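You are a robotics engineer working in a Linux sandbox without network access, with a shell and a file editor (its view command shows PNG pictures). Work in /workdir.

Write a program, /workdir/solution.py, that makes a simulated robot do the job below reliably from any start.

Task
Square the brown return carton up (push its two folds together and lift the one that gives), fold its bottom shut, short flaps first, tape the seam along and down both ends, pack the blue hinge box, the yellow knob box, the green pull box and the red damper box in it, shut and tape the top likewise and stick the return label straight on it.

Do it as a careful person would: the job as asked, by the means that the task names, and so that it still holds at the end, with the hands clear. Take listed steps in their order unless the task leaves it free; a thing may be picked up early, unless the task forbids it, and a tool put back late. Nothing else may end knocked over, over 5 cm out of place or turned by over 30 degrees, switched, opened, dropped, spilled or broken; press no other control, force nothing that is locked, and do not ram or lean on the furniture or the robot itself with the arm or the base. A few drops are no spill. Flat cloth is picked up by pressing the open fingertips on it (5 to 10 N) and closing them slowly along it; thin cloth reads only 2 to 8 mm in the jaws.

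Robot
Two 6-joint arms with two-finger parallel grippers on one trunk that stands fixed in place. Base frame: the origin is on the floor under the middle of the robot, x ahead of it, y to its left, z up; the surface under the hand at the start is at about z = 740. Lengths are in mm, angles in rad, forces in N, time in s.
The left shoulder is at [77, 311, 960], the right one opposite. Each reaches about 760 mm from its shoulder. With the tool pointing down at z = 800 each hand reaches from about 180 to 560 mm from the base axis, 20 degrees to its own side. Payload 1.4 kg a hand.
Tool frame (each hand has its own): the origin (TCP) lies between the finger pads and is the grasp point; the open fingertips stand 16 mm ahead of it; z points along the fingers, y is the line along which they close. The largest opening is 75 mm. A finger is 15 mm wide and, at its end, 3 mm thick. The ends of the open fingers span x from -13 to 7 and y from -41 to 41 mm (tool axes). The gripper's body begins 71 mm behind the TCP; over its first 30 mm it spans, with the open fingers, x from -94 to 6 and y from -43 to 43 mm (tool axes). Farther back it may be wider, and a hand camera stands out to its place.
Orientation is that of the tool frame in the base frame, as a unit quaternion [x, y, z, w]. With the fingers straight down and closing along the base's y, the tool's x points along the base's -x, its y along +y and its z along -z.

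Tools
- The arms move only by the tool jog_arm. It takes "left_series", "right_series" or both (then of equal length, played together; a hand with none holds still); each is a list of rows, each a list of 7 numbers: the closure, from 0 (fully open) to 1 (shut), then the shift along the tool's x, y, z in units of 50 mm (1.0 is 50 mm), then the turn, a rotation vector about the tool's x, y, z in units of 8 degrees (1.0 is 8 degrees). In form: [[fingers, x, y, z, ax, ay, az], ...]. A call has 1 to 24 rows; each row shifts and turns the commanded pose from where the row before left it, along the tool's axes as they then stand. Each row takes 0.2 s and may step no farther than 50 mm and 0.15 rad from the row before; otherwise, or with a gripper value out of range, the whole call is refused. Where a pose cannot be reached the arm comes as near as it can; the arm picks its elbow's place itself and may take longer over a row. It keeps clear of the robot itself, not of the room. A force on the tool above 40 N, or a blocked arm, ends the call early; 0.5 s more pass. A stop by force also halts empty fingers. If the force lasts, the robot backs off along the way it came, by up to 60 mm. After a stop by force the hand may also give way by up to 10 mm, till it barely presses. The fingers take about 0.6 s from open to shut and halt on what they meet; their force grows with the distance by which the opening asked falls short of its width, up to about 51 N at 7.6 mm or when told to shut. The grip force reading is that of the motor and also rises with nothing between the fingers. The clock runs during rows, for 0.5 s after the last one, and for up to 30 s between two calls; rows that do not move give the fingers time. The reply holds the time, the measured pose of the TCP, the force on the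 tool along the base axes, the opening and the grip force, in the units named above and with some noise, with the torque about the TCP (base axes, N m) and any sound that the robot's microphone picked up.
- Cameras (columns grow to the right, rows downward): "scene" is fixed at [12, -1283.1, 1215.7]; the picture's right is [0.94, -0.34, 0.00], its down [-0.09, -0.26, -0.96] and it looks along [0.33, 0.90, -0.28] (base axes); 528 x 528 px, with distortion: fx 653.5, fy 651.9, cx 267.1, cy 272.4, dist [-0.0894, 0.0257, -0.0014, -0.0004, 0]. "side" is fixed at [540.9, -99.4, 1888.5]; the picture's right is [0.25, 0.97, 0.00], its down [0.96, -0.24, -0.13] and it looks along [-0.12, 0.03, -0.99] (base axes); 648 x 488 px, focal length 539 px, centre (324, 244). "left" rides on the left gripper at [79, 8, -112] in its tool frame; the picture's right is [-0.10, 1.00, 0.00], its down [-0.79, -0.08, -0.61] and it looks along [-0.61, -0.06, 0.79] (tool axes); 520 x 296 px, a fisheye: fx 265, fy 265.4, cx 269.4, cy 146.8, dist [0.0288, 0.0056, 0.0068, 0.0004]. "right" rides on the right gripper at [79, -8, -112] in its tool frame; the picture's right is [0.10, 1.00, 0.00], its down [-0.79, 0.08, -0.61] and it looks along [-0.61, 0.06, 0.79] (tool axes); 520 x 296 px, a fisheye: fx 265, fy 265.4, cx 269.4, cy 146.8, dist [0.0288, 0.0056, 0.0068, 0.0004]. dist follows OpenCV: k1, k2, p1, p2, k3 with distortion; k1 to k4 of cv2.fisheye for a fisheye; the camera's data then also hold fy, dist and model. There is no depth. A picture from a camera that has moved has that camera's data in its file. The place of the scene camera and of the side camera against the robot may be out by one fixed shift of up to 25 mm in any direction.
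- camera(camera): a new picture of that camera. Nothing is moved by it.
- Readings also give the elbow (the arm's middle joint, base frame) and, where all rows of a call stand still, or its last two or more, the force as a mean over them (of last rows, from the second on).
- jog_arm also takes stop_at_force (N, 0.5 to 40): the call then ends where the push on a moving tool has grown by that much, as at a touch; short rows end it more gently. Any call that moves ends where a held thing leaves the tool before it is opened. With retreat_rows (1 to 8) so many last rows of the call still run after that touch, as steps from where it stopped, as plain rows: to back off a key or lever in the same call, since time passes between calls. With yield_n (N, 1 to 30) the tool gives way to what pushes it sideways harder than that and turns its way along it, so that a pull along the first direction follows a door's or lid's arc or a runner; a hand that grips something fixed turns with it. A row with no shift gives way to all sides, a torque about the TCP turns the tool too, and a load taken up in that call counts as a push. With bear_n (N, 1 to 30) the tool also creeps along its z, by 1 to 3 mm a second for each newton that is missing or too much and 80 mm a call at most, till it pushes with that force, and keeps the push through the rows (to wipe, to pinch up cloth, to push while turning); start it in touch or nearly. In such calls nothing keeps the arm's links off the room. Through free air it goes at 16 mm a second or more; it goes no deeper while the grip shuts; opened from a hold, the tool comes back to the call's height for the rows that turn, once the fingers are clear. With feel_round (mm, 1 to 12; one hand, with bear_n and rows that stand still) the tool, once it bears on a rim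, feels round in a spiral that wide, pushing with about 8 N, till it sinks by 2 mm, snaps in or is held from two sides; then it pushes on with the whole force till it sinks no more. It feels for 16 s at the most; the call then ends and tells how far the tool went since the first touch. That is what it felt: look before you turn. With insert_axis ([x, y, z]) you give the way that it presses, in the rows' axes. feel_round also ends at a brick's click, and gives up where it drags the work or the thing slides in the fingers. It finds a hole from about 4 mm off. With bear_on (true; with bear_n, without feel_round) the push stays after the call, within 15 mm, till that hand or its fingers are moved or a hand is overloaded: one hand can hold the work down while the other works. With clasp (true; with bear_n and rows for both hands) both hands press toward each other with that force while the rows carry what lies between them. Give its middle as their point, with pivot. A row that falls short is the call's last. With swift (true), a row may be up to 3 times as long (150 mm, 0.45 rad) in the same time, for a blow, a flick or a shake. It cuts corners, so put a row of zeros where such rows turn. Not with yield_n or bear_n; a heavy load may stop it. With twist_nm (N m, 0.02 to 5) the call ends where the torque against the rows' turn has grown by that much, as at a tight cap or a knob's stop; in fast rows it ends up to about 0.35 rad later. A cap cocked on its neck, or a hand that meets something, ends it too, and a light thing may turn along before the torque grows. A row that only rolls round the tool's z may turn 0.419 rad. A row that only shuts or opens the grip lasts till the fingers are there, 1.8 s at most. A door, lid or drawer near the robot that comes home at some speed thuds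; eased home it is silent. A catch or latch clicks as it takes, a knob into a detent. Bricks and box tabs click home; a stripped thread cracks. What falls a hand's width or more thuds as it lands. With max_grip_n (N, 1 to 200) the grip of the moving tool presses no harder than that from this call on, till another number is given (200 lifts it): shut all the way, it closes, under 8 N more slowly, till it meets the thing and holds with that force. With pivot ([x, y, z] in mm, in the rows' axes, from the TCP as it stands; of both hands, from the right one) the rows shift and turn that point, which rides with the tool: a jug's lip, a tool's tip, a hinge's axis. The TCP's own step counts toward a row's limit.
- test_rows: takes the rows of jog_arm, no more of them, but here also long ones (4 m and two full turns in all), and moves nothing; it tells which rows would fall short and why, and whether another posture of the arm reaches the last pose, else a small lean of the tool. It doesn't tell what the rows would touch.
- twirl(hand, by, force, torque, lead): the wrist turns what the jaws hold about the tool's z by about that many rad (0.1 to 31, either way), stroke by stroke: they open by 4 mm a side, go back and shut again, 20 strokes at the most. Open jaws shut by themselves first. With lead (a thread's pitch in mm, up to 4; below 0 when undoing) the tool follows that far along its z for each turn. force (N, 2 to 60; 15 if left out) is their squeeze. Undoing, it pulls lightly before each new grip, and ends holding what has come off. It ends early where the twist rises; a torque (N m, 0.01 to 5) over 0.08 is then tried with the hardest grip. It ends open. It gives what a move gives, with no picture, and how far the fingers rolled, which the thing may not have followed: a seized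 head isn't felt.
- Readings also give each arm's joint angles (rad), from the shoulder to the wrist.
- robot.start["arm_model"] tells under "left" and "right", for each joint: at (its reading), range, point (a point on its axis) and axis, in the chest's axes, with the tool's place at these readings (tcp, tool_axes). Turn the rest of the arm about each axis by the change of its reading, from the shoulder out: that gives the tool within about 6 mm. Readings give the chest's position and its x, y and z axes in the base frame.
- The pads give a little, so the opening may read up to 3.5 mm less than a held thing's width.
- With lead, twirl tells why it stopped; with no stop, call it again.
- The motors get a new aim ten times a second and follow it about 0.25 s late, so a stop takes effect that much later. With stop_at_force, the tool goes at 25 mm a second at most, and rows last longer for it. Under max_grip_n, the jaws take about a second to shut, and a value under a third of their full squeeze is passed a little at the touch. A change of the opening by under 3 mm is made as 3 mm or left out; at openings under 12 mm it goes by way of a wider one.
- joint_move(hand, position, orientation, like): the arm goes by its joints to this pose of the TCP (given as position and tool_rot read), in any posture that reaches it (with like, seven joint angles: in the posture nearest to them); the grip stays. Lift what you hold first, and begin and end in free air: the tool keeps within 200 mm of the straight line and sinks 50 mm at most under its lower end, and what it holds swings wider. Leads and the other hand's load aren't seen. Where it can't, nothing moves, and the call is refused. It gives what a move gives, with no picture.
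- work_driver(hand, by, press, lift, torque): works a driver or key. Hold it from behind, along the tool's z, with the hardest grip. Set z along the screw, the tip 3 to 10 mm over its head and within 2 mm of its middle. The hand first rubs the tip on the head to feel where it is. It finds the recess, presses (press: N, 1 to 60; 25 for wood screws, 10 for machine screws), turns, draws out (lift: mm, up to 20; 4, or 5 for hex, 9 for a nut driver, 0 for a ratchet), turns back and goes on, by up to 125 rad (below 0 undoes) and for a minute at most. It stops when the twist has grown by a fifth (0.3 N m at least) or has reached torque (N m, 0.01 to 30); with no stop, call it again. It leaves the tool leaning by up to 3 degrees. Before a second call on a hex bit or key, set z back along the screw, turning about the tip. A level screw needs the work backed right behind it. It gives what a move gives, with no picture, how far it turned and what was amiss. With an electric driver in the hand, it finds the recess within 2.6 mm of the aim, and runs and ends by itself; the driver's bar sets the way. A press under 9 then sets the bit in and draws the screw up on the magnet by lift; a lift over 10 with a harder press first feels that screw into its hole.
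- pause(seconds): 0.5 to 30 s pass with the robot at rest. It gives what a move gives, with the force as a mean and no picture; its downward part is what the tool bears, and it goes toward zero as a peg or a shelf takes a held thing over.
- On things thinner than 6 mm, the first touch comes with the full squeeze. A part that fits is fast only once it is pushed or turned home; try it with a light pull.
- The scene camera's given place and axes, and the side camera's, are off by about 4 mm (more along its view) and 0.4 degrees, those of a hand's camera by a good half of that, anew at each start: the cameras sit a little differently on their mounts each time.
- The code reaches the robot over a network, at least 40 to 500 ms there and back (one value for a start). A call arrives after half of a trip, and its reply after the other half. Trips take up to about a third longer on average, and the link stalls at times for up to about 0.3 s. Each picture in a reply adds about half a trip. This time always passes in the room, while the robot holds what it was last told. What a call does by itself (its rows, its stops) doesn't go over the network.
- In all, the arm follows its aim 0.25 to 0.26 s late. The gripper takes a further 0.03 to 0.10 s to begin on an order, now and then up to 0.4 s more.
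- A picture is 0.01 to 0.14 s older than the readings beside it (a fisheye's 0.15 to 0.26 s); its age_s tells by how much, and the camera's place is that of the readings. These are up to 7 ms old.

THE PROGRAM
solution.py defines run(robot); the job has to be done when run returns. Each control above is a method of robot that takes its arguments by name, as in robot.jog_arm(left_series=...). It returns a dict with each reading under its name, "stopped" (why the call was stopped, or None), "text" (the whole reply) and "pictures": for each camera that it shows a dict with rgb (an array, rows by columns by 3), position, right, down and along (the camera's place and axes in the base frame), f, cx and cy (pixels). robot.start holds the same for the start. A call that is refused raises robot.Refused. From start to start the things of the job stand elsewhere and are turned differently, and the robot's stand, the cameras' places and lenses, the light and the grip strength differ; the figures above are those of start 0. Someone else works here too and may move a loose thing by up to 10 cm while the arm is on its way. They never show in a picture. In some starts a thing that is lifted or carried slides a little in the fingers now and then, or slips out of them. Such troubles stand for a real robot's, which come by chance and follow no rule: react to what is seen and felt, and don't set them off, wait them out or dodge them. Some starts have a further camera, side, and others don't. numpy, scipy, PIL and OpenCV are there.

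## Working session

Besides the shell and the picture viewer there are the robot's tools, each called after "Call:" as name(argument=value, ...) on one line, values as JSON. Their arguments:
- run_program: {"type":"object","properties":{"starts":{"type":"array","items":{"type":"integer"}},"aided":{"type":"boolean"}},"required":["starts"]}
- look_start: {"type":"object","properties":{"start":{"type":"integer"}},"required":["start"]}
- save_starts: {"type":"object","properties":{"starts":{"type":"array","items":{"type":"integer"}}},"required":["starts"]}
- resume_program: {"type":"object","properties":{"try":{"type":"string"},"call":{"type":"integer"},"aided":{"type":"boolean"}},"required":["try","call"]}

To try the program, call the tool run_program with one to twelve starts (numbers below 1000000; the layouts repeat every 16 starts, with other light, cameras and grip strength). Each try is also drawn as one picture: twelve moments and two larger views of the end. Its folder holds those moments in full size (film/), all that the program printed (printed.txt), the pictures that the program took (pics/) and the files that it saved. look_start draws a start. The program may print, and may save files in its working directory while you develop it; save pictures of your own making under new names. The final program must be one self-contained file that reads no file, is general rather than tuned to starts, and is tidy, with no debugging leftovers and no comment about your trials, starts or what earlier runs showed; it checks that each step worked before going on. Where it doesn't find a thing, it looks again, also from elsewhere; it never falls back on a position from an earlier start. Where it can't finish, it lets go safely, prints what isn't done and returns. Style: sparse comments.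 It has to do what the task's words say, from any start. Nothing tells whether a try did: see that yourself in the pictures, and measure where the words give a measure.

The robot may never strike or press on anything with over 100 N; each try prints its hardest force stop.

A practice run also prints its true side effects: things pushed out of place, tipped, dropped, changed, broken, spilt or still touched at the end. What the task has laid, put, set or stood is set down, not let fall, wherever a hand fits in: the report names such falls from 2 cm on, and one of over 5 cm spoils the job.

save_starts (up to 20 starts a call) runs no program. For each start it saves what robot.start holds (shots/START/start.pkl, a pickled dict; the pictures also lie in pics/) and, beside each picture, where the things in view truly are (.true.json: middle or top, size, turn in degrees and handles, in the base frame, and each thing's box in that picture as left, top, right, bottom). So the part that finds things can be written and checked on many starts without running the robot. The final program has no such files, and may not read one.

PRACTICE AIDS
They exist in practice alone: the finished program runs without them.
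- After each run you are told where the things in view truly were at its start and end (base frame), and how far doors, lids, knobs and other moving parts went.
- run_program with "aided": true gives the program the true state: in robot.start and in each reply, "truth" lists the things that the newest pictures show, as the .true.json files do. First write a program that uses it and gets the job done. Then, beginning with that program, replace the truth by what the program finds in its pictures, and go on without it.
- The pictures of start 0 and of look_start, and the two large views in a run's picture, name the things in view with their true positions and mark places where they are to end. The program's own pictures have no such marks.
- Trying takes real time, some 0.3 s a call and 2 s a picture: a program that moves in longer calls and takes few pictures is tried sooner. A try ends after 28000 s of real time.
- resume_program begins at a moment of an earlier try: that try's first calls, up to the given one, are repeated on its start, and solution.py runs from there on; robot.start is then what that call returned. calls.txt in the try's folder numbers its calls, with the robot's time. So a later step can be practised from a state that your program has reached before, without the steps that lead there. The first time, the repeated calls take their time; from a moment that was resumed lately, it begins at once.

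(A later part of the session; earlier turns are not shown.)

```bash
cd /workdir; cat src/d_sight.py src/e_things.py
```

```text
# ---------------------------------------------------------------- the hand cameras

TONES = vec([1 / 3, 1, 0], [1 / 3, -1, 1], [1 / 3, 0, -1])


class View:
    """A hand camera's picture; the arm's calibration tells where it was taken from."""

    def __init__(self, arm, other, picture):
        self.arm, self.rgb, self.cast = arm, picture['rgb'], NONE
        self.focal, self.centre = vec(picture['f'], picture['fy']), vec(picture['cx'], picture['cy'])
        angles = np.linspace(0, 1.4, 300)
        self.fisheye = angles, angles * (1 + angles[:, None] ** vec(2, 4, 6, 8) @ picture['dist'])
        axes = Rotation.from_matrix(np.c_[picture['right'], picture['down'], picture['along']]).as_matrix()
        self.mount = Place(arm.told.local(picture['position']), arm.told.R.T @ axes)
        chain, tool = arm.chain(arm.q), arm.pose
        self.q, self.slack = arm.q - arm.offset, (tool.p - chain.p, chain.R.T @ tool.R)
        self.locate()
        self.free = self.past_arms = np.ones(self.rgb.shape[:2], np.uint8)
        for body in (arm, other):
            for ball, radius in zip(*body.body(body.q, 1 - body.opening / OPENING)):
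                way = norm(ball - self.eye.p)
                if way > radius + 8 and self.eye.local(ball)[2] > .2 * way:
                    cv2.circle(self.free, self.project(ball).astype(int).tolist(),
                               int(1.1 * self.focal[0] * np.arcsin(radius / way)), 0, -1)

    def locate(self):
        p, R = self.arm.chain(self.q + self.arm.offset)[:2]
        tool = Place(p + self.slack[0], R @ self.slack[1])
        self.eye = Place(tool(self.mount.p + self.arm.mount[:3]), tool.R @ spin(self.arm.mount[3:]) @ self.mount.R)

    def hide(self, blocks):
        self.free = self.past_arms.copy()
        for middle, half in blocks:
            points = middle(RIMS @ solid(-half, half)).reshape(-1, 3)
            points = points[unit(self.eye.local(points))[:, 2] > .2]
            if len(points):
                cv2.fillConvexPoly(self.free, cv2.convexHull(self.project(points).astype(np.int32)), 0)

    @cached_property
    def tone(self):
        """Logarithms of brightness, red over green and green over blue."""
        return (np.log(cv2.GaussianBlur(self.rgb + np.float32(12), (0, 0), .6)) @ TONES).astype(np.float32)

    def sample(self, image, pixels):
        """The image's values at the pixels, and whether these are in plain view."""
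        pixels = pixels.astype(np.float32)
        return cv2.remap(image, pixels, None, cv2.INTER_LINEAR), cv2.remap(self.free, pixels, None, cv2.INTER_NEAREST) > 0

    def sees(self, point):
        return self.sample(self.free, self.project(point)[None, None])[1].item()

    def bent(self):
        angles, radii = self.fisheye
        return angles, radii * (1 + self.arm.optics[0] + self.arm.optics[1] * angles ** 2)

    def project(self, points):
        d = self.eye.local(points)
        radius = np.interp(np.arctan2(norm(d[..., :2], axis=-1), d[..., 2]), *self.bent())
        return unit(d[..., :2]) * radius[..., None] * self.focal + self.centre + self.arm.optics[2:]

    def rays(self, pixels):
        u = (pixels - self.centre - self.arm.optics[2:]) / self.focal
        angle = np.interp(norm(u, axis=-1), *self.bent()[::-1])[..., None]
        return np.concatenate([unit(u) * np.sin(angle), np.cos(angle)], -1) @ self.eye.R.T


def match(views):
    """Features of all views in one list, and pairs of them that look alike."""
    sift, pixels, looks, pairs = cv2.SIFT_create(900, contrastThreshold=.02, enable_precise_upscale=True), [], [], []
    for view in views:
        keys, d = sift.detectAndCompute(cv2.cvtColor(view.rgb, cv2.COLOR_RGB2GRAY), view.free)
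        pixels.append(np.reshape([key.pt for key in keys], (-1, 2)))
        looks.append(np.sqrt(d / d.sum(1, keepdims=True)) if len(keys) > 8 else None)
    first = np.cumsum([0] + [len(p) for p in pixels])
    for i, j in combinations([i for i, d in enumerate(looks) if d is not None], 2):
        unlike = 1 - looks[i] @ looks[j].T
        best, rows = np.argpartition(unlike, 1, axis=1)[:, :2], np.arange(len(unlike))
        good = (unlike[rows, best[:, 0]] < .6 * unlike[rows, best[:, 1]]) & (unlike.argmin(0)[best[:, 0]] == rows)
        if good.sum() >= 8:
            pairs += list(np.c_[first[i] + rows[good], first[j] + best[good, 0]])
    return pixels, np.reshape(pairs, (-1, 2))


FAULTS = np.r_[rad([.7, .35, .3, 3, 2, 2.2]), [2.2] * 3, [.004] * 3, .005, .005, 2, 2, .0035, .0035, 10, 6, 6]
JITTER = rad(vec(.12, .05, .05, .06, .08, .05))


def calibrate(arms, views):
    """Finds the faults of joints, cameras and shoulders for which the views agree; gives the points they agree on."""
    pixels, pairs = match(views)
    owner, size = np.repeat(np.arange(len(views)), [len(p) for p in pixels]), len(FAULTS)
    share = np.c_[np.kron([[view.arm is arm for arm in arms] for view in views], np.diag(FAULTS)),
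                  np.kron(np.eye(len(views)), np.eye(size, 6) * JITTER)]
    columns = (owner[pairs][..., None] * size + np.arange(size)).ravel()

    def lines(faults):
        found = []
        for view, own, spots in zip(views, faults.reshape(-1, size), pixels):
            view.arm.tune(own)
            view.locate()
            found.append(np.stack(np.broadcast_arrays(view.eye.p, view.rays(spots))))
        return np.hstack(found)[:, pairs.T].swapaxes(0, 1)

    def error(a, b):
        across = np.cross(a[0] - b[0], a[1])
        return 265 * (across * b[1]).sum(1) / np.hypot(norm(across, axis=1), norm(np.cross(a[0] - b[0], b[1]), axis=1))

    x = np.zeros(share.shape[1])
    for scale in (25, 15, 8, 4, 2, 1, .7, .7):
        a, b = lines(share @ x)
        e = error(a, b)
        moved = [lines(share @ x + np.tile(d, len(views))) for d in np.diag(FAULTS) / 1000]
        slope = (np.array([(error(c, b), error(a, d)) for c, d in moved]).T - e[:, None, None]) * 1000 / FAULTS
        slope = csr_matrix((slope.ravel(), columns, np.arange(len(e) + 1) * 2 * size), (len(e), len(share)))
        for _ in range(4):
            weighed = slope.T.multiply(1 / ((1 + (e / scale) ** 2) * .7 * scale) ** 2).tocsr()
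            step = np.linalg.solve(share.T @ (weighed @ slope) @ share + np.eye(len(x)), share.T @ (weighed @ e) + x)
            x, e = x - step, e - slope @ (share @ step)
    a, b = lines(share @ x)
    for arm, own in zip(arms, x[:2 * size].reshape(2, -1)):
        arm.tune(own * FAULTS)
    normal = np.cross(a[1], b[1])
    way = (np.cross(b[0] - a[0], b[1]) * normal).sum(1) / ((normal ** 2).sum(1) + 1e-9)
    return (a[0] + way[:, None] * a[1])[(np.abs(error(a, b)) < .7) & (norm(normal, axis=1) > .25)]


# Shapes are stacks of plates, each given by a corner and its two neighbours.

STEPS = (np.arange(6) + .5) / 6
CORNERS = vec([1, 0, 0], [0, 1, 0], [-1, 1, 1], [0, 0, 1])
SIDES = np.roll(CORNERS, -1, 0) - CORNERS
RIMS = (CORNERS[:, None] + STEPS[:, None] * SIDES[:, None]).reshape(-1, 3)


def plate(corner, u, v):
    return vec(*corner) + vec(NONE, u, v)


def solid(low, high):
    size = np.diag(np.subtract(high, low))
    return np.array([plate(corner, way * size[i - 1], way * size[i - 2]) for corner, way in ((low, 1), (high, -1))
                     for i in range(3)])


def depth(eye, rays, plates):
    """How far each ray runs until it meets a plate."""
    u, v = plates[:, 1] - plates[:, 0], plates[:, 2] - plates[:, 0]
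    into = np.linalg.inv(np.stack([u, v, np.cross(u, v)], 1))
    start, way = (eye - plates[:, 0])[:, None] @ into, rays @ into
    run = -start[..., 2] / (way[..., 2] + 1e-18)
    inside = (np.abs(start + run[..., None] * way - .5)[..., :2].max(-1) <= .5) & (run > 0)
    return np.where(inside, run, np.inf).min(0)


class Edges:
    """The contrast that the views show across the outline of shape(x), by the offset from it in pixels."""

    def __init__(self, views, shape, x, contrast, offsets, creases=0):
        plates = shape(x)
        points = (RIMS @ np.array([plates] + [shape(x + .1 * d) for d in np.eye(len(x))])).reshape(len(x) + 1, -1, 3)
        along = np.repeat(SIDES @ plates, len(STEPS), 1).reshape(-1, 3)
        found = [(0 * offsets[None], 0 * x[None], vec(.3), [True])]
        for view in views:
            eye, pixels = view.eye.p, view.project(points)
            normal = unit(view.project(points[0] + .01 * along) - pixels[0])[:, ::-1] * (1, -1)
            before, after = (depth(eye, view.rays(pixels[0] + side * normal), plates) for side in (-1, 1))
            sign, way = np.isfinite(before) * 1. - np.isfinite(after), norm(points[0] - eye, axis=1)
            inner = (sign == 0) & (np.minimum(before, after) > way - 8) & (creases > 0)
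            use = ((sign != 0) | inner) & view.sample(view.free, pixels[:1])[1][0]
            if not use.any():
                continue
            (a, a_seen), (b, b_seen) = (view.sample(view.tone, pixels[0, use, None] + (offsets[:, None] + side)
                                                    * normal[use, None]) for side in (-1, 1))
            outline = np.tanh(np.maximum(sign[use, None] * ((a - b) @ contrast), 0))
            crease = creases * np.tanh(5 * np.abs(a - b)[..., 0])
            found.append((np.where(inner[use, None], crease, outline) * a_seen * b_seen,
                          (10 * (pixels[1:] - pixels[0]) * normal).sum(-1).T[use],
                          np.minimum(norm(along[use], axis=1) / way[use], .25), sign[use] != 0))
        self.offsets = offsets
        self.strength, self.slope, self.weight, self.outer = map(np.concatenate, zip(*found))

    def scores(self, changes, blur):
        smooth = cv2.blur(self.strength, (blur, 1))
        at = np.interp(changes @ self.slope.T, self.offsets, np.arange(len(self.offsets))).round().astype(int)
        return smooth[np.arange(len(smooth)), at] @ self.weight / self.weight.sum()

    def draw(self, change, stray, spread, widths):
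        """Draws the change on to the nearest edges, in ever narrower windows."""
        for width in widths:
            off = self.offsets - (self.slope @ change)[:, None]
            pull = self.strength ** 2 * np.exp(-.5 * (off / width) ** 2)
            weighed = self.slope.T * (8 * self.weight * pull.max(1) / width)
            change = change + np.linalg.solve(weighed @ self.slope + np.diag(spread ** -2.), weighed @ (
                (pull * off).sum(1) / (pull.sum(1) + 1e-9)) - (stray + change) / spread ** 2)
        return change


def fit(views, shape, starts, spread, contrast, **options):
    """The x near one of the starts that lays shape(x) on the views' edges, and the share of its outline that shows."""
    spread = vec(*spread)
    grid = vec(*product(*[np.linspace(-s, s, n) for s, n in zip(spread, (13, 13, 9))]))
    grid = np.pad(grid, ((0, 0), (0, len(spread) - 3)))

    def rough(start):
        scores = Edges(views, shape, start, contrast, np.arange(-50., 51), **options).scores(grid, 5)
        return scores.max(), start + grid[scores.argmax()]

    def fine(x):
        mean = x
        for widths in ((5, 5, 4, 4, 3, 3), (3, 2.5, 2, 2, 2, 2), (2, 1.5, 1.5, 1.5, 1.5, 1.5)):
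            edges = Edges(views, shape, x, contrast, np.arange(-12, 12.1, .5), **options)
            x = x + edges.draw(0 * x, x - mean, spread, widths)
        edges = Edges(views, shape, x, contrast, vec(-1, 0, 1), **options)
        return np.average(edges.strength.max(1), weights=edges.weight * edges.outer), x

    best = sorted((rough(vec(*start)) for start in starts), key=lambda found: -found[0])[:3]
    return max((fine(x) for _, x in best), key=lambda found: found[0])[::-1]


GRID = np.stack(np.mgrid[60:1100:4, -860:860:4, :1], -1)[:, :, 0].astype(float)


def mosaic(views, z, likeness):
    """A map of likeness(tone) at height z over the table."""
    points, total, weights = GRID + (TABLE + z) * Z, 0, 1e-3
    for view in views:
        values, seen = view.sample(likeness(view.tone - view.cast).astype(np.float32), view.project(points))
        way = view.eye.p - points
        weight = seen * (way[..., 2] * 400 / (way ** 2).sum(-1)) ** 3
        total, weights = total + weight * values, weights + weight
    return (total / weights).astype(np.float32)


def whiten(views):
    """Gives each view the tone that the bare table has in it."""
    points = GRID[60:190:3, 100:340:3] + TABLE * Z
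    tones = np.ma.masked_invalid([np.where(seen[..., None], tone, np.nan)
                                  for tone, seen in (view.sample(view.tone, view.project(points)) for view in views)])
    tones, casts = tones.reshape(len(views), -1, 3), np.zeros((len(views), 1, 3))
    for _ in range(3):
        common = np.ma.median(tones - casts, 0)
        bare = (common[:, 0] > np.ma.median(common[:, 0])).filled(False)
        casts = np.ma.median((tones - common)[:, bare], 1, keepdims=True).filled(0)
    for view, cast in zip(views, casts[:, 0] + np.ma.median(common[bare], 0).filled(0)):
        view.cast = cast


def spotted(chart, plates, yaws):
    """The likeliest places of the shape on a map: for each, x, y and yaw at all yaws, the best first, and a score."""
    size, scores = int(norm(plates[..., :2], axis=-1).max() / 3) + 14, []
    for yaw in yaws:
        stamp = np.zeros((2 * size + 1,) * 2, np.float32)
        for corners in CORNERS @ place(0, 0, 0, yaw)(plates):
            cv2.fillConvexPoly(stamp, (corners[:, 1::-1] / 4 + size).round().astype(np.int32), 1)
        scores.append(cv2.filter2D(chart, -1, stamp - cv2.GaussianBlur(stamp, (0, 0), 4), borderType=cv2.BORDER_CONSTANT))
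    scores, points = np.reshape(scores, (len(yaws), -1)), GRID.reshape(-1, 3)[:, :2]
    while True:
        near = norm(points - points[scores.max(0).argmax()], axis=1) < 60
        starts = np.c_[points[near][scores[:, near].argmax(1)], yaws]
        yield starts[np.argsort(-scores[:, near].max(1))], max(scores.max(), 1e-6)
        scores[:, near] = -np.inf


# ---------------------------------------------------------------- the things

CARD, FLAP, WALL = 3.5, 76, 101
HALF_W, HALF_L, LEGS, BASE = 78.5, 113.5, FLAP + WALL, WALL + CARD
BOXES = {'green': vec(125, 40, 30), 'blue': vec(100, 55, 38), 'red': vec(70, 45, 28), 'yellow': vec(75, 50, 38)}
FAR, LEFT, NEAR, RIGHT = 0, 90, 180, 270
ROLLER, ROLLER_RADIUS, GUN_WEIGHT, GUN_HEIGHT = vec(141, -50, 0), 12, 5.2, TABLE + 29
GUN_BALLS = vec(*[(x, -17, 0, 22) for x in (-135, -105, -75, -45, -20)], (37, 9, 0, 56), (95, -20, -3, 27),
                (118, -30, 0, 26), (141, -50, 0, 16))


def like(tone, weights):
    return lambda t: np.exp(-(t - tone) ** 2 @ vec(*weights))


def hue(u, v):
    def likeness(t):
        strength = np.clip(4 * (t[..., 1:] @ (u, v) - 1.5 * np.abs(t[..., 1:] @ (v, -u)) - .08), 0, 1)
        return strength * np.clip(2 * t[..., 0] + 3.2, 0, 1) ** 2
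    return likeness


def disc(centre, radius):
    strip = plate((-radius * cos(15), -radius * sin(15), 0), 2 * radius * cos(15) * X, 2 * radius * sin(15) * Y)
    return np.array([place(*centre, yaw)(strip) for yaw in range(0, 180, 30)])


def border(size, width):
    return np.array([plate(s * size / 2, -s * size[i] * np.eye(3)[i], -s * width * np.eye(3)[1 - i])
                     for i, s in product((0, 1), (-1, 1))])


# A thing's shape in its own frame, that frame's height, and how it shows on a map and at its edges.
Look = namedtuple('Look', 'plates z stamp level likeness contrast yaws tries')


def box_look(size, u, v):
    u, v = unit(vec(u, v))
    return Look(solid(-size / 2, size / 2), size[2] / 2, border(size, 4), size[2], hue(u, v), vec(0, u, v) * 5,
                range(0, 180, 15), 12)


FLAT = np.vstack([solid((-111, -123, 4), (35, 123, 9.5)), solid((45, -126.5, 8), (261, 126.5, 12)),
                  solid((-111, -126.5, 0), (110, 126.5, 3.5)), solid((110, -123, 2), (261, 123, 7))])
RED_PARTS = np.vstack([solid((-150, -26.7, -14), (-24, -8.4, 15.4)), disc((37, 9.2, 24), 37)])
LABEL_WHITE = plate((-38, -57, 0), 76 * X, 95.6 * Y)[None]
BROWN, ON_WOOD = like((-.32, .11, .2), (15, 150, 80)), vec(-2, 3, 3)
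LOOKS = {'gun': Look(RED_PARTS, 29, RED_PARTS, 50, hue(.97, -.24), vec(0, 3, -3), range(0, 360, 5), 3),
         'carton': Look(FLAT, 0, FLAT[:12], 8, BROWN, ON_WOOD, range(0, 360, 3), 1),
         'feeder': Look(solid((-57.4, -49.2, 0), (59.4, 56.8, 73)), 0, border(vec(124, 124, 0), 18), 70,
                        lambda t: np.clip(-2 * t[..., 0] - 1.2, 0, 1) * (t[..., 1] < .05), vec(-1.5, -1, -1),
                        range(-130, -45, 10), 9),
         'green': box_look(BOXES['green'], -1, .5), 'blue': box_look(BOXES['blue'], -.67, -.75),
         'red': box_look(BOXES['red'], 1, -.25), 'yellow': box_look(BOXES['yellow'], .03, 1.1)}


def flap(rim, side, angle):
    """The frame on a flap's hinge: x is its outward normal, z runs to its edge."""
    R = rim.R @ turn(Z, side)
    return Place(rim.p + R @ (vec(HALF_L - CARD, 0, -CARD) if side % 180 else vec(HALF_W - CARD, 0, 0)),
                 R @ turn(Y, -angle))


# How the squared carton may be found: the height to its upper hinges, and likely angles of the flaps there.
Stance = namedtuple('Stance', 'height lying shorts longs', defaults=(False, (0,), (0,)))
SHUT = False, (90,), (90,)


def shell(x, height, lying):
    """The squared carton's plates; x holds x, y, yaw, its shear and the angles of its upper flaps."""
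    plates = [plate((-HALF_W, -HALF_L, 0), 2 * HALF_W * X, 2 * HALF_L * Y)] if height == BASE else []
    for side, angle in zip((FAR, LEFT, NEAR, RIGHT), x[4:]):
        out, half = (HALF_L, HALF_W) if side % 180 else (HALF_W, HALF_L)
        plates.append(place(0, 0, 0, side)(plate((out, -half, 0), 2 * half * Y, height * Z)))
        plates.append(flap(place(0, 0, height), side, angle)(plate((CARD, 4 - half, 0), 2 * (half - 4) * Y, FLAP * Z)))
    plates = np.array(plates) @ vec([cos(x[3]), sin(x[3]), 0], Y, Z)
    if lying:
        plates = plates @ turn(Y, 90) + vec((height + FLAP) / 2, 0, HALF_W * cos(x[3]))
    return place(x[0], x[1], TABLE, x[2])(plates)


class GunGrip:
    """A grip on the handle of the lying gun, with the camera toward its nose or its tail."""

    def __init__(self, along, lean, to_nose):
        self.tool = Place(vec(along, -17, -7), down(180 * to_nose, lean))
        self.roller = self.tool.local(ROLLER)
        self.load = GUN_WEIGHT, self.tool.local(vec(-6, -10, 0)), np.c_[self.tool.local(GUN_BALLS[:, :3]), GUN_BALLS[:, 3]]

    def on(self, gun):
        return Aim(gun(self.tool.p), gun.R @ self.tool.R)

    def rolling(self, top, y, z, steep, facing=0, force=0):
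        """The roller at y, z over the seam; it presses down, or to the right as facing grows."""
        R = top.R @ turn(Z, -90) @ turn(Y, steep) @ turn(X, 90) @ self.tool.R
        return Aim(top(0, y, z), R, self.roller, top.R @ vec(0, -sin(facing), -cos(facing)) * force)


TAPING = GunGrip(-56, 4, True)
```

```bash
cd /workdir; cat src/g_eyes.py
```

```text
class Eyes(Rig):
    """Finds the things and keeps track of them."""

    doubted = NONE

    def rest(self, *arms):
        for arm in arms:
            aim = Aim(vec(270, 460 * arm.sign, 980), down(35 * arm.sign, 15))
            if norm(arm.pose.p - aim.point) > 30:
                self.travel(arm, aim)

    def look(self, arm):
        self.wait(.5)
        return View(arm, self.other(arm), self.call('camera', camera=arm.name)['pictures'][arm.name])

    def outlooks(self, arm, target, near, far, closure, steep=0):
        """Some comfortable aims from which the camera sees target, looking down at least so steeply."""
        aims = (arm.gaze(target, way, down(heading(target - arm.base) + yaw, lean, side))
                for way, yaw, lean, side in self.random.uniform((near, -75, -25, -35), (far, 75, 55, 35), (400, 4)))
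        aims = (aim for aim in aims if -aim.R[2] @ unit(aim.at - arm.lens) > sin(steep))
        return list(islice((aim for aim in aims if self.ease(arm, [aim], closure, partner=None) > 20), 12))

    def tour(self, arm, aims, closure):
        views = []
        while aims:
            self.travel(arm, aims.pop(np.argmin([norm(arm.joints(aim) - arm.q) for aim in aims])), closure)
            views.append(self.look(arm))
        return views

    def sweep(self, arm, rounds):
        """Views of the arm's side of the table, from postures that differ as much as they can."""
        aims, postures = [], [arm.q]
        for x, y in [*product((330, 520, 720), (-40, 250, 520))] * rounds:
            options = self.outlooks(arm, vec(x, y * arm.sign, TABLE + 30), 280, 480, 1)
            if options:
                aims.append(max(options, key=lambda aim: norm(arm.joints(aim) - postures, axis=1).min()))
                postures.append(arm.joints(aims[-1]))
        views = self.tour(arm, aims, 1)
        self.rest(arm)
        return views

    def circle(self, arm, target, count, near=260, far=380, steep=0):
        """Views of target from directions that differ as much as they can."""
        options = self.outlooks(arm, target, near, far, 0, steep)
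        ways, picked = np.array([aim.R @ unit(aim.at - arm.lens) for aim in options]), []
        for _ in options[:count]:
            picked.append(cdist(ways, np.vstack([ways[picked], ways.mean(0)])).min(1).argmax())
        return self.tour(arm, [options[i] for i in picked], 0)

    def each(self, arms, gather):
        views = []
        for arm in arms:
            if len(arms) > 1:
                self.rest(self.other(arm))
            views += gather(arm)
        return views

    def inside_table(self, points):
        return -distance(points * (1, 1, 0), self.table.block((-340, -600, -2000), (340, 600, 2000)))

    def blocks(self, *skip):
        return [block for name, blocks in self.room.items() if name not in ('table', 'robot', *skip) for block in blocks]

    def enter(self, name, spot):
        self.places[name] = spot
        if name in BOXES:
            corners = [(-BOXES[name] / 2, BOXES[name] / 2)]
        else:
            corners = {'carton': [((-112, -128, 0), (262, 128, 12))], 'feeder': [((-60, -84, 0), (60, 58, 77))],
                       'gun': [((-153, -29, -29), (-15, -5, 20)), ((-18, -46, -29), (92, 63, 29)),
                               ((92, -62, -29), (153, 0, 29))]}[name]
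        self.room[name] = [spot.block(*pair) for pair in corners]

    def showing(self, views, name, middle):
        """The best views of the thing's middle, with what stands in front of it masked."""
        def shows(view):
            foot = view.eye.p * (1, 1, 0) + middle * Z
            view.hide([b for b in self.blocks(name, 'unseen', 'work') if distance(foot, b) < norm(foot - middle) - 30])
            return view.sees(middle)

        views = sorted(views, key=lambda view: norm(view.eye.p - middle) ** 2 / max((view.eye.p - middle)[2], 1))
        return list(islice(filter(shows, views), 12)) or views

    def refine(self, views, name, starts, rise=1):
        """The thing's place near one of the starts, and how well it fits."""
        look = LOOKS[name]
        middle = vec(*starts[0][:2], TABLE + 20)
        x, quality = fit(self.showing(views, name, middle), lambda x: place(x[0], x[1], TABLE + look.z + x[3], x[2])(look.plates),
                         [(*start, 0) for start in starts], (15, 15, 10, rise), look.contrast)
        return place(x[0], x[1], TABLE + look.z + x[3] * (rise > 1), x[2]), quality

    def search(self, views, name, rise=1):
        look = LOOKS[name]
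        for view in views:
            view.hide(self.blocks(name, 'unseen', 'work') + self.room['robot'][:1])
        chart = mosaic(views, look.level, look.likeness) * (self.inside_table(GRID) > -20)
        found = [(self.refine(views, name, starts[:look.tries], rise), score)
                 for starts, score in islice(spotted(chart, look.stamp, look.yaws), 3)]
        return max(found, key=lambda f: f[0][1] * f[1] ** .5)[0]

    def judge(self, views, name):
        whiten(views)
        old = self.places[name]
        return max(self.search(views, name), self.refine(views, name, [(*old.p[:2], old.yaw)]), key=lambda found: found[1])

    def find(self, name, *arms):
        """Looks at the thing from near by, and from farther round if it does not show."""
        look = LOOKS[name]
        middle = self.places[name]((look.plates.min((0, 1)) + look.plates.max((0, 1))) / 2)
        for gather in (lambda arm: self.circle(arm, middle, 4 // len(arms)), lambda arm: self.circle(arm, middle, 5, 380, 480),
                       lambda arm: self.sweep(arm, 1)):
            self.views = self.each(arms, gather)
            spot, quality = self.judge(self.views, name)
            self.report(name, self.views, spot, quality)
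            if quality > .4:
                self.enter(name, spot)
                return spot
        raise Trouble(f'the {name} is not to be seen')

    def check_stayed(self, name, *arms):
        """Checks in the hands' present pictures that the thing lies where it was found, unless that was found twice."""
        old, views = self.places[name], [self.look(arm) for arm in arms]
        spot, quality = self.refine(views, name, [(*old.p[:2], old.yaw)])
        self.report(name + ' hover', views, spot, quality)
        if quality > .4 and norm(spot.p - old.p) < 10:
            return spot
        if norm(old.p - self.doubted) > 6:
            self.doubted = old.p
            raise Miss(f'the {name} has moved')
        return old

    def handle(self, arm, name, work):
        """Does the work, and begins it anew whenever the thing is missed or slips away."""
        for _ in range(6):
            try:
                return work()
            except Miss as miss:
                self.note('MISS', miss)
                if name not in self.room:
                    old = self.places[name]
                    self.enter(name, Place(vec(*arm.pose(arm.centre)[:2], old.p[2]), old.R))
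                arm.hold()
                self.grip(arm, 0)
                self.go(arm, arm.aim.push(NONE).by(max(TABLE + 110 - arm.aim.point[2], 0) * Z), step=20)
        raise Trouble(f'the {name} cannot be kept in the hand')

    def find_card(self, points):
        """The instruction card is the plane that most of the high points lie in."""
        points = points[(points[:, 2] > TABLE + 85) & (self.inside_table(points) > -60)]
        for width in (60, 25, 12, 8):
            middle = np.median(points, 0)
            normal = np.linalg.eigh(np.cov(points.T))[1][:, 0]
            points = points[np.abs((points - middle) @ normal) < width]
        card = Place(middle, frame(normal * np.sign(normal[0]), Z))
        low, high = np.percentile(card.local(points), (.5, 99.5), axis=0)
        self.room['card'] = [card.block((low[0] - 130, low[1] - 40, -3), (high[0] + 25, high[1] + 40, 150))]

    def survey(self):
        """Calibrates the arms and finds everything on the table."""
        floor = place(0, 0, TABLE)
        self.room['unseen'] = [floor.block((160, -900, 0), (1200, 900, 110)), floor.block((560, -900, 0), (1200, 900, 320))]
        self.rest(self.right, self.left)
        views = self.sweep(self.left, 2) + self.sweep(self.right, 2)
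        self.take_stock(views)
        self.dump("survey", views)

    def take_stock(self, views):
        points = calibrate(self.arms, views)
        whiten(views)
        wood = mosaic(views, 0, like(NONE, (30, 150, 150)))
        x, y, yaw = next(spotted(wood, plate((-340, -600, 0), 680 * X, 1200 * Y)[None], range(-15, 16)))[0][0]
        self.table, self.places, self.qualities = place(x, y, 0, yaw), {}, []
        low = np.mean([TABLE + LOOKS[name].z - self.search(views, name, 6)[0].p[2] for name in ('gun', 'carton')])
        self.level(views, place(0, 0, low))
        self.find_card(points + low * Z)
        for name in LOOKS:
            spot, quality = self.search(views, name, 3)
            self.qualities.append(quality)
            self.enter(name, spot)
        feet = np.array([spot.p - LOOKS[name].z * Z for name, spot in self.places.items()])
        middle = feet.mean(0)
        slope = np.linalg.lstsq(np.vstack([(feet - middle)[:, :2], 100 * np.eye(2)]), np.r_[(feet - middle)[:, 2], 0, 0], rcond=None)[0]
        R = spin(vec(-slope[1], slope[0], 0))
        self.level(views, Place(vec(*middle[:2], TABLE) - R @ middle, R))
        for name, spot in self.places.items():
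            self.enter(name, self.refine(views, name, [(*spot.p[:2], spot.yaw)])[0])
        del self.room['unseen']

    def level(self, views, change):
        for view in views:
            view.eye = Place(change(view.eye.p), change.R @ view.eye.R)
        for arm in self.arms:
            arm.tune(np.r_[arm.faults[:16], rotvec(change.R @ arm.seat.R)[:2], change(arm.seat.p) - arm.base])
            arm.aim, arm.aim_q = Aim(*arm.pose), arm.q

    def carton_lies(self, lying, length):
        self.carton = lying
        half = (length + FLAP) / 2
        self.room['carton'] = [lying.block((-half, -HALF_L, 0), (half, HALF_L, 2 * HALF_W))]

    def carton_stands(self, spot, height, flaps):
        self.carton = spot
        self.room['carton'] = [spot.block((-HALF_W, -HALF_L, 0), (HALF_W, HALF_L, height + flaps))]

    def fit_shell(self, views, stance):
        """The squared carton's x, y, yaw, shear and flap angles, and how well they fit."""
        old, (height, lying, shorts, longs) = self.carton, stance
        views = self.showing(views, 'carton', old(0, 0, 80 if lying else height - 40))

        def best(starts):
            return fit(views, lambda x: shell(x, height, lying), starts, (30, 30, 9, 4, 8, 8, 8, 8), ON_WOOD, creases=.6)

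        for yaws in ((0,), (0, -18, 18, -36, 36)):
            x = best([(*old(x, y, 0)[:2], old.yaw + yaw, 0, *(longs[0], shorts[0]) * 2)
                      for x, y, yaw in product(range(-100, 101, 50), range(-100, 101, 50), yaws)])[0]
            x, quality = best([(*x[:4], *angles) for angles in product(longs, shorts, repeat=2)])
            if quality > .58:
                break
        return x, quality

    def find_carton(self, *stances):
        """Looks at the squared carton from both sides and takes the stance that fits best."""
        middle = self.carton(0, 0, 80 if stances[0].lying else stances[0].height - 40)
        for count, near, steep, enough in ((3, 370, 40, .52), (4, 400, 30, .48), (5, 320, 20, .44)):
            self.views = self.each(self.arms, lambda arm: self.circle(arm, middle, count, near, near + 110, steep))
            x, quality, stance = max(((*self.fit_shell(self.views, s), s) for s in stances), key=lambda found: found[1])
            self.report_shell(self.views, x, quality, *stance)
            if quality > enough:
                break
        else:
            raise Trouble('the carton is not to be seen')
        self.stance, self.shear, self.longs, self.shorts = stance, x[3], x[4::2], x[5::2]
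        if stance.lying:
            self.carton_lies(place(x[0], x[1], TABLE, x[2]), stance.height)
        else:
            self.carton_stands(place(x[0], x[1], TABLE, x[2]), stance.height, FLAP * cos(x[4:].min()) + 4)

    def rim(self, height):
        return Place(self.carton(0, 0, height), self.carton.R)

    def tape_shown(self, height):
        """The share of the seam and of either end on which the last views show tape."""
        top, shares = self.rim(height + CARD), []
        for normal, start, end in ((Z, -105 * Y, 105 * Y), *[(s * Y, vec(0, s * HALF_L, -10), vec(0, s * HALF_L, -36)) for s in (-1, 1)]):
            points = top(np.linspace(start, end, 20)[:, None] + np.outer((-58, -8, 8, 58), X))
            shown, covered = np.zeros((2, len(points)), bool)
            for view in self.views:
                tone, seen = view.sample(view.tone, view.project(points))
                orange, seen = tone @ (0, 1, 1), seen.all(1) & (unit(view.eye.p - points[:, 0]) @ top.R @ normal > .25)
                shown |= seen
                covered |= seen & (orange[:, 1:3].min(1) - orange[:, ::3].mean(1) > .14)
            shares.append((covered | ~shown).mean())
        self.note('tape', I(100 * vec(*shares)))
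        return min(shares)

    def find_label(self, views, spot, droop=0):
        """The label's middle and heading near spot, or None."""
        def shape(x):
            return Place(vec(x[0], x[1], x[3]), turn(Z, x[2]) @ turn(X, -x[4]) @ turn(Y, x[5]))(LABEL_WHITE)

        for view in views:
            view.hide([])
        x, quality = fit(views, shape, [(*spot.p[:2], spot.yaw, spot.p[2], droop, 0)],
                         (20, 20, 9, *((6, 6, 3) if droop else (1.5, .5, .5))), vec(2, -1, -2))
        self.report_label(views, x, quality)
        return place(x[0], x[1], x[3], x[2]) if quality > .4 else None
```

```bash
cd /workdir; cat src/h_job.py
```

```text
# ---------------------------------------------------------------- the job

LOW_TIP, PIN_TIP = vec(0, -39, 16), vec(0, -3, 15)
SLOTS = {'green': (-31, 12, 7), 'blue': (29, 12, 7), 'red': (-31, 12, 37), 'yellow': (29, 12, 45)}
LEG, END = 58, HALF_L + ROLLER_RADIUS
ALOFT = Aim(vec(330, 560, 1150), down(35, 50))
TAPE_SPOTS = [place(445, y, TABLE, yaw) for y, yaw in ((-85, 5), (-75, 6), (-65, 7), (-55, 7.5))]
PACK_SPOT = place(412, 30, TABLE, 7)


class Job(Eyes):
    stance = gun_home = None
    labelled, pin_height = False, 5

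    def press(self, arm, aim, force):
        """Comes down on aim and tells the height at which it bears."""
        self.go(arm, aim, aim.push(-force * Z), step=4)
        return arm.pose(aim.at)[2]

    # laying the flat carton ready

    def flat_room(self, poses, *skip, beside=0):
        """The room round the flat carton at each x, y and yaw of its middle, with some more beside its left fold."""
        face = vec(*product(np.linspace(-186 - beside, 186, 13), np.linspace(-127, 127, 8), [6]))
        points = np.array([place(x, y, TABLE, yaw)(face) for x, y, yaw in poses])
        return np.min([distance(points, block).min(1) for block in self.blocks('carton', *skip)]
                      + [self.inside_table(points.mean(1)) - 80], 0)

    def flat_merit(self, pose, *skip):
        """Above 0 where the carton can be squared; larger is better."""
        x, y, yaw = pose
        middle = place(x, y, TABLE, yaw)
        flat = Place(middle(-75, 0, 0), middle.R)
        merit = min(520 - x, y + 60, 150 - y, 2 * (15 - abs(yaw + 90)), self.flat_room(vec(pose), *skip, beside=50)[0] + 6,
                    self.inside_table(flat(0, -127, 0)) - 20)
        if merit < -15:
            return merit - 100
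        return min(merit, self.ease(self.right, [self.lifter(flat, 0, 0).by(30 * flat.R[:, 0])], 0, ['carton', 'table', *skip]) + 5,
                   self.ease(self.left, [self.pin(flat, -142, 0), self.pin(flat, -119, 0, 25)], 1, ['carton', 'table', *skip]))

    def drag(self, start, end):
        """Slides the flat carton with a fingertip of each hand pressed on it."""
        spots = [place(x, y, TABLE + 9, yaw) for x, y, yaw in ramp(start, start, end, step=(8, 8, 3))]

        def touches(arm, x, y, swing, some=slice(None)):
            lean = np.interp(max(norm((spot(x, y, 0) - arm.base)[:2]) for spot in (spots[0], spots[-1])), (420, 660), (0, 45))
            return [Aim(spot(x, y, 0), down(heading(spot(x, y, 0) - arm.base) + swing * arm.sign, lean), vec(4, 0, 16))
                    for spot in spots[some]]

        def rate(option):
            paths = {arm: touches(arm, sign * option[0], sign * option[1], option[2], slice(None, None, max(len(spots) // 3, 1)))
                     for arm, sign in zip(self.arms, (1, -1))}
            uncrossed = min(a.point[1] - b.point[1] for a, b in zip(*paths.values()))
            return min(uncrossed, *[self.ease(arm, [a], 1, ['carton', 'table'], [b]) for arm in self.arms
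                                    for a, b in zip(paths[arm], paths[self.other(arm)])])

        x, y, swing = choose(product((-150, 150, -110, 110, -60, 60), (0, 80, -80, 100), (0, -30)), rate, 25, 5, 'to slide the carton')
        paths = {arm: touches(arm, sign * x, sign * y, swing) for arm, sign in zip(self.arms, (1, -1))}
        self.rest(self.right)
        for arm, path in paths.items():
            self.travel(arm, path[0].by(40 * Z), 1)
        self.move({arm: [path[0].by(4 * Z), path[0].push(-5 * Z)] for arm, path in paths.items()}, step=12)
        self.move({arm: [b.push(2.5 * unit(b.point - a.point) - 5 * Z) for a, b in zip(path, path[1:])] for arm, path in paths.items()})
        self.note('drag', I(start), I(end), x, y, swing); self.st('dragged', *self.arms)
        self.move({arm: [path[-1].push(-5 * Z), path[-1], path[-1].by(50 * Z)] for arm, path in paths.items()}, step=15)

    def lay_ready(self):
        """Slides the flat carton to where both hands can work on it."""
        for tries in range(8):
            flat = self.find('carton', *self.arms)
            now = vec(*flat(75, 0, 0)[:2], wrap(flat.yaw + 90) - 90)
            if self.flat_merit(now) > -2 * tries:
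                return
            goals = sorted(product(range(425, 510, 10), range(-40, 145, 10), range(-99, -80, 3)),
                           key=lambda goal: norm(goal - now) + 4 * abs(goal[2] + 90))
            goal = choose(goals, self.flat_merit, 15, -np.inf, 'to square the carton')
            if self.flat_merit(goal) < 5:
                goal = choose(sorted(goals, key=lambda goal: goal[1]), lambda goal: self.flat_merit(goal, *BOXES), 12, 0,
                              'to square the carton')
                self.make_room(place(*goal[:2], TABLE, goal[2]).block((-250, -145, 0), (200, 145, 1)))
            nodes = np.vstack([now, goal, (now + goal) / 2 + self.random.uniform(-1, 1, (150, 3)) * (90, 120, abs(now - goal)[2] / 2 + 5)])
            for skip in ((), BOXES):
                need = min(8, *self.flat_room(nodes[:2], *skip)) - 3
                path = shortest(nodes, vec(.1, .1, .35), lambda poses: self.flat_room(poses, *skip) > need)
                if path is not None:
                    break
            else:
                raise Trouble('there is no way to slide the carton')
            self.drag(now, now + (path[1] - now) * min(1, 45 / (abs(path[1] - now)[2] + 1)))
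        raise Trouble('the flat carton does not slide into place')

    # squaring

    @staticmethod
    def pin(flat, y, z, lean=0):
        return Aim(flat(0, y, z), flat.R @ turn(Y, -lean) @ down(0, 0, 35), PIN_TIP)

    @staticmethod
    def lifter(flat, angle, off=3, force=2):
        wall = Place(flat(110, -105, 0), flat.R @ turn(Y, -angle))
        return Aim(wall(np.interp(angle, (0, 50), (140, 128)), 0, -off), flat.R @ down(90, 0, 42), LOW_TIP,
                   force * wall.R[:, 2] - max(cos(angle), 0) * flat.R[:, 0])

    def pin_flat(self, flat):
        """Sets the left fingertips on the ledge of the lower bottom flap."""
        left = self.left
        self.travel(left, self.pin(flat, -142, 40), 1)
        self.check_stayed('carton', *self.arms)
        self.go(left, self.pin(flat, -142, 10), step=15)
        floor = self.press(left, self.pin(flat, -142, 0), 2) - TABLE
        pressed = self.press(left, self.pin(flat, -142, 0), 8)
        z = floor + self.pin_height
        self.go(left, self.pin(flat, -142, 0), self.pin(flat, -142, z + 4), self.pin(flat, -136, z), step=3)
        self.settle(left)
        self.go(left, self.pin(flat, -119, z), step=3)
        self.note('pin free', left.pose(PIN_TIP)[2] - TABLE - floor)
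        ledge = self.press(left, self.pin(flat, -119, floor + 3), 8) - pressed
        self.note('ledge', ledge)
        if abs(ledge - 3) > 1.8:
            self.pin_height += 1.2 * np.sign(3 - ledge)
            self.go(left, self.pin(flat, -119, z), self.pin(flat, -142, 70), step=12)
            raise Miss('the ledge was missed')

    def square(self):
        left, right = self.arms
        self.lay_ready()
        flat = self.places['carton']
        under = self.lifter(flat, 0, 0, 0).push(NONE).by(4 * flat.R[:, 1])
        outside = under.by(26 * flat.R[:, 0])
        self.travel(right, outside.by(60 * Z), 0)
        self.pin_flat(flat)
        self.go(right, outside.by(12 * Z), step=20)
        floor = self.press(right, outside, 2) - TABLE
        self.go(right, outside.by((floor + 5) * Z), outside.by((floor + 1.5) * Z), step=3)
        self.settle(right)
        self.go(right, under.by((floor + 1.5) * Z), step=4)
        self.note('floor', floor); self.st('under', right)
        flat = Place(flat(0, 4, floor), flat.R)
        self.go(right, *[self.lifter(flat, a) for a in range(4, 105, 5)], step=8)
        held = left.aim.about(PIN_TIP + 6 * X)
        leaning = held._replace(R=turn(flat.R[:, 1], -25) @ held.R)
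        self.go(left, leaning, swing=4)
        self.go(right, *[self.lifter(flat, a, force=3) for a in range(110, 136, 5)], step=12)
        self.tell()
        self.wait(20)
        self.go(right, *[self.lifter(flat, a, 8, 0) for a in range(135, 60, -10)], self.lifter(flat, 55, 25, 0), step=15)
        loose = leaning.push(NONE)
        self.go(left, loose, loose.by(5 * Z), loose.by(flat.R @ vec(0, -25, 20)), step=12)
        self.carton_lies(place(*flat.p, flat.yaw + 90), LEGS)
        self.find_carton(Stance(LEGS, True))

    # turning the carton over

    def pinch_flap(self, length, spot):
        """Pinches the lying carton's upper flap; gives the arm and its way to tip the carton onto spot."""
        lying = self.carton
        first, last = lying((length + FLAP) / 2, 0, 0), spot(-HALF_W, 0, 0)

        def lifting(pitch, arm, slant, y):
            part, aside, lift, bend = (np.interp(pitch, (0, 20, 35, 45, 70, 80, 90), column) for column in (
                (0, .18, .4, .55, 1, 1, 1), (0, 0, 0, .1, 1, 1, 1), (0, 0, 20, 35, 35, 12, 0), (15, 8, 5, 5, 5, 0, 0)))
            R = turn(Z, lying.yaw + aside * wrap(spot.yaw - lying.yaw)) @ turn(Y, pitch)
            edge = first + lying.R @ ((last - first) @ lying.R * (part, aside, 0)) + lift * Z
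            hinge = Place(edge + R @ vec(-length, y * arm.sign, 155), R @ turn(Y, bend))
            return Aim(hinge(28 - FLAP, 0, 0), hinge.R @ turn(Z, -slant * arm.sign) @ frame(X, arm.sign * Y))

        def way(grip):
            return [lifting(0, *grip).back(70).by(-15 * Z)] + [lifting(pitch, *grip) for pitch in range(0, 91, 5)]

        grip = choose(product(self.arms[::-1], (35, 45, 25, 55), (20, 40)), lambda grip: self.ease(grip[0], way(grip), 1, ['carton']),
                      15, -8, 'to stand the carton up')
        arm, aims = grip[0], way(grip)
        self.rest(self.other(arm))
        self.travel(arm, aims[0], .2)
        self.go(arm, aims[1].by(-12 * Z), aims[1], step=10)
        self.grip(arm, 1)
        self.st('pinched', arm)
        return arm, aims

    def stand_up(self, length, spot):
        arm, aims = self.pinch_flap(length, spot)
        stances = Stance(length), Stance(length, True)
        try:
            if arm.opening < 1.5:
                raise Miss('the flap was missed')
            arm.laden = True
            self.go(arm, *aims[2:], step=14, swing=5)
            arm.laden = False
            self.grip(arm, .5)
            self.go(arm, arm.tipped(aims[-1].back(72).by(8 * Z), 22), step=14)
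            self.carton_stands(spot, length, FLAP)
        except Miss:
            self.note('MISS carton')
            arm.laden = False
            self.grip(arm, .2)
            self.go(arm, arm.aim.back(70), step=14)
            self.carton_lies(place(*(arm.pose(TIP)[:2] + (length / 2, 0)), TABLE, self.carton.yaw), length)
            self.room['carton'].append(self.carton.block((-120, -130, 0), (120, 130, length + FLAP)))
        self.find_carton(*stances)

    def clamp(self, middle, spot, gap, force, load=NONE):
        """Aims for a fingertip of each hand on the carton's two short walls."""
        return {arm: Aim(middle + spot.R[:, 1] * arm.sign * (HALF_L + gap), down(np.clip(spot.yaw, -10, 10), 12, -50 * arm.sign),
                         vec(6, -3 * arm.sign, 15), load - spot.R[:, 1] * arm.sign * force) for arm in self.arms}

    def carry(self, clamps, step):
        self.move({arm: [clamp[arm] for clamp in clamps] for arm in self.arms}, step=step)

    def close_in(self, middle, spot, force):
        for arm, aim in self.clamp(middle, spot, 35, 0).items():
            self.travel(arm, aim, 1)
        self.carry([self.clamp(middle, spot, 4, 0), self.clamp(middle, spot, 0, force)], 8)

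    def tip_over(self):
        """Clamps the carton between two fingertips and lets it swing over its far edge, away from the robot."""
        self.find_carton(Stance(LEGS, *SHUT))
        spot = self.carton
        edge = choose(range(385, 300, -10), lambda x: distance(
            spot([(x - spot.p[0] + BASE + FLAP, y, 0) for y in (-HALF_L, HALF_L)]), self.room['card'][0]).min(),
            15, -np.inf, 'to tip the carton') - spot.p[0]

        def middle(x, tilt):
            return spot(x * X + turn(Y, tilt) @ vec(-HALF_W - 48, 0, 145))

        self.close_in(middle(HALF_W, 0), spot, 7)
        self.st('clamp', *self.arms)
        self.carry([self.clamp(middle(HALF_W, tilt), spot, 0, 7) for tilt in (2, 4, 7, 10, 14, 18, 22)]
                   + [self.clamp(middle(edge, 22), spot, 0, 7)], 14)
        self.carry([self.clamp(middle(edge, tilt), spot, 0, 7, -.8 * Z) for tilt in range(24, 91, 3)], 12)
        self.carry([self.clamp(middle(edge, 90), spot, gap, 0) for gap in (0, 35)], 12)
        self.carton_lies(Place(spot(edge + (BASE + FLAP) / 2, 0, 0), spot.R), BASE)
        self.find_carton(Stance(BASE, True), Stance(LEGS, *SHUT))

    def shift(self, goal, height):
        """Slides the standing carton between two fingertips."""
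        start, z, drag = self.carton, (100 if height == LEGS else 82), (.3 if height == LEGS else 1.3)
        self.close_in(start(0, 0, z), start, 5)
        spots = [place(x, y, TABLE, yaw) for x, y, yaw in ramp(*[(*s.p[:2], s.yaw) for s in (start, goal)], step=(10, 10, 1.5))]
        self.carry([self.clamp(spot(0, 0, z), spot, 0, 5, drag * unit(goal.p - start.p)) for spot in spots], 12)
        self.follow({arm: [aim] * 4 for arm, aim in self.clamp(goal(0, 0, z), goal, 0, 5).items()}, free=True, most=3)
        self.st('shifted', *self.arms)
        self.carry([self.clamp(goal(0, 0, z), goal, gap, 0) for gap in (0, 35)], 12)
        self.carton_stands(goal, height, 2 * self.room['carton'][0][1][2] - height)

    def stand_at(self, goal, height, slack=1):
        """Sees to it that the carton stands close to goal."""
        for _ in range(4):
            off = np.r_[goal.local(self.carton.p)[:2], self.carton.yaw - goal.yaw]
            self.note('off', off)
            if (np.abs(off) < slack * vec(12, 15, 2.5)).all():
                break
            self.shift(goal, height)
            self.find_carton(Stance(height, False, [self.shorts.mean()], [self.longs.mean()]))

    # flaps

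    def fold_short(self, height):
        """Bends the short flaps far enough in for them to stay level; the left one may meet the contents."""
        self.stand_at(self.tape_spot, height, 3 if height == LEGS else 1.5)
        rim, most = self.rim(height), {self.left: 152 if height == LEGS else 100, self.right: 152}

        def pusher(arm, angle, off=0, force=0):
            hinge = flap(rim, LEFT if arm is self.left else RIGHT, angle)
            lean, early = np.interp(angle, (0, 100, 150), (50, 35, 26)), np.interp(angle, (25, 95), (1, 0))
            R = rim.R @ turn(Y, -30 * early) @ down(-90 * arm.sign, lean) @ turn(Z, -90 * early * arm.sign)
            return Aim(hinge(CARD + off + 2 * cos(angle), 0, 60), R, TIP, -force * hinge.R[:, 0])

        for arm in self.arms:
            self.travel(arm, pusher(arm, 0, 45), 1)
        self.move({arm: [pusher(arm, 0, 8)] for arm in self.arms}, step=15)
        self.move({arm: [pusher(arm, min(a, most[arm]), 0, np.interp(a, (0, 20, 130, 150), (0, 3, 3, 5)))
                         for a in range(0, 153, 8)] for arm in self.arms}, step=12)
        self.st('short', *self.arms); self.tell()
        self.wait(25)
        self.move({arm: [pusher(arm, min(a, most[arm]), off) for a, off in ((140, 2), (110, 8), (95, 12), (95, 50))]
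                   for arm in self.arms}, step=14)
        self.move({arm: [arm.tipped(arm.aim.by(50 * arm.sign * rim.R[:, 1] + 55 * Z), 10)] for arm in self.arms})
        self.tell()
        self.find_carton(Stance(height, shorts=(90, 60, 0)))

    def long_pusher(self, arm, height, angle, y, off=0, force=0):
        hinge = flap(self.rim(height), FAR if arm is self.left else NEAR, angle)
        return Aim(hinge(CARD + off + 4 * cos(angle), y, 58), self.carton.R @ down(-90 * arm.sign, 45), TIP, -force * hinge.R[:, 0])

    def crease_long(self, height):
        """Folds the near flap and bends the far one in; each hand in turn keeps the carton in place."""
        left, right = self.arms
        rim = self.rim(height)

        def pinch(angle, moment=0):
            hinge = flap(rim, FAR, angle)
            return Aim(hinge(CARD / 2, 78, 48), hinge.R @ down(-90, 55), torque=-moment * rim.R[:, 1])

        astride = Aim(rim(HALF_W - 12, 66, -1), rim.R @ down(-90, 50), vec(6, 0, 16))
        self.travel(left, astride.by(rim.R @ vec(7, 20, 100)), .5)
        self.travel(right, self.long_pusher(right, height, 0, -45, 45), 1)
        self.go(left, astride.by(rim.R @ vec(7, 12, 40)), astride.by(7 * rim.R[:, 0]).push(-1.5 * Z), step=12)
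        left.closure = 1 - 26 / OPENING
        self.move({left: [astride.push(-1.5 * Z)], right: [self.long_pusher(right, height, 0, -45, 2)]}, step=10)
        self.follow({left: [astride] * 4})
        self.st('astride', *self.arms); self.tell()
        angles = range(0, 91, 5)
        force = {a: np.interp(a, (0, 10, 30, 60), (0, 7, 7, 5)) for a in angles}
        self.follow({left: [astride.push(-force[a] * cos(a) * rim.R[:, 0]) for a in angles],
                     right: [self.long_pusher(right, height, a, np.interp(a, (50, 90), (-45, -10)), 0, force[a]) for a in angles]},
                    gain=.5)
        self.st('near', *self.arms); self.tell()
        self.move({left: [astride], right: [self.long_pusher(right, height, 90, -10, 0, 14)]})
        self.go(left, pinch(0), step=12)
        self.grip(left, 1)
        self.go(left, *[pinch(a, min(.45, a * .04)) for a in range(0, 71, 10)], step=8, swing=4)
        self.tell()
        self.go(left, pinch(55, .25), pinch(36), step=8, swing=4)
        self.grip(left, .7)
        self.st('rolled', left); self.tell()
        self.go(left, pinch(36).back(25).by(rim.R @ vec(0, 10, 45)), step=15)
        left.closure = 1
        self.go(left, left.tipped(self.long_pusher(left, height, 30, 65, 25).by(25 * Z), 18), self.long_pusher(left, height, 30, 45, 15))

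    def fold_long(self, height):
        """Presses the long flaps down for long enough that they stay well bent."""
        left, right = self.arms
        self.stand_at(self.tape_spot, height, 2.5)
        if self.longs.min() < 20:
            self.crease_long(height)
        else:
            self.travel(right, self.long_pusher(right, height, 30, -10, 25), 1)
            self.travel(left, self.long_pusher(left, height, 30, 45, 25), 1)
            self.go(right, *[self.long_pusher(right, height, a, -10, 0, max(a - 48, 0) / 3) for a in range(30, 91, 10)], step=8)
        self.go(left, *[self.long_pusher(left, height, a, 45, 0, np.clip((a - 40) / 4, 0, 9)) for a in range(30, 91, 10)], step=8)
        self.st('far', *self.arms); self.tell()
        self.wait(10)
        self.move({arm: [self.long_pusher(arm, height, a, y, off) for a, off in ((90, 0), (75, 0), (60, 3), (40, 25))]
                   for arm, y in ((left, 45), (right, -10))}, step=12)
        self.move({arm: [arm.tipped(arm.aim.back(50), 12)] for arm in self.arms})
        self.carton_stands(self.carton, height, 55)
        self.tell()
        self.find_carton(Stance(height, False, (90,), (52, 33, 0)))
```

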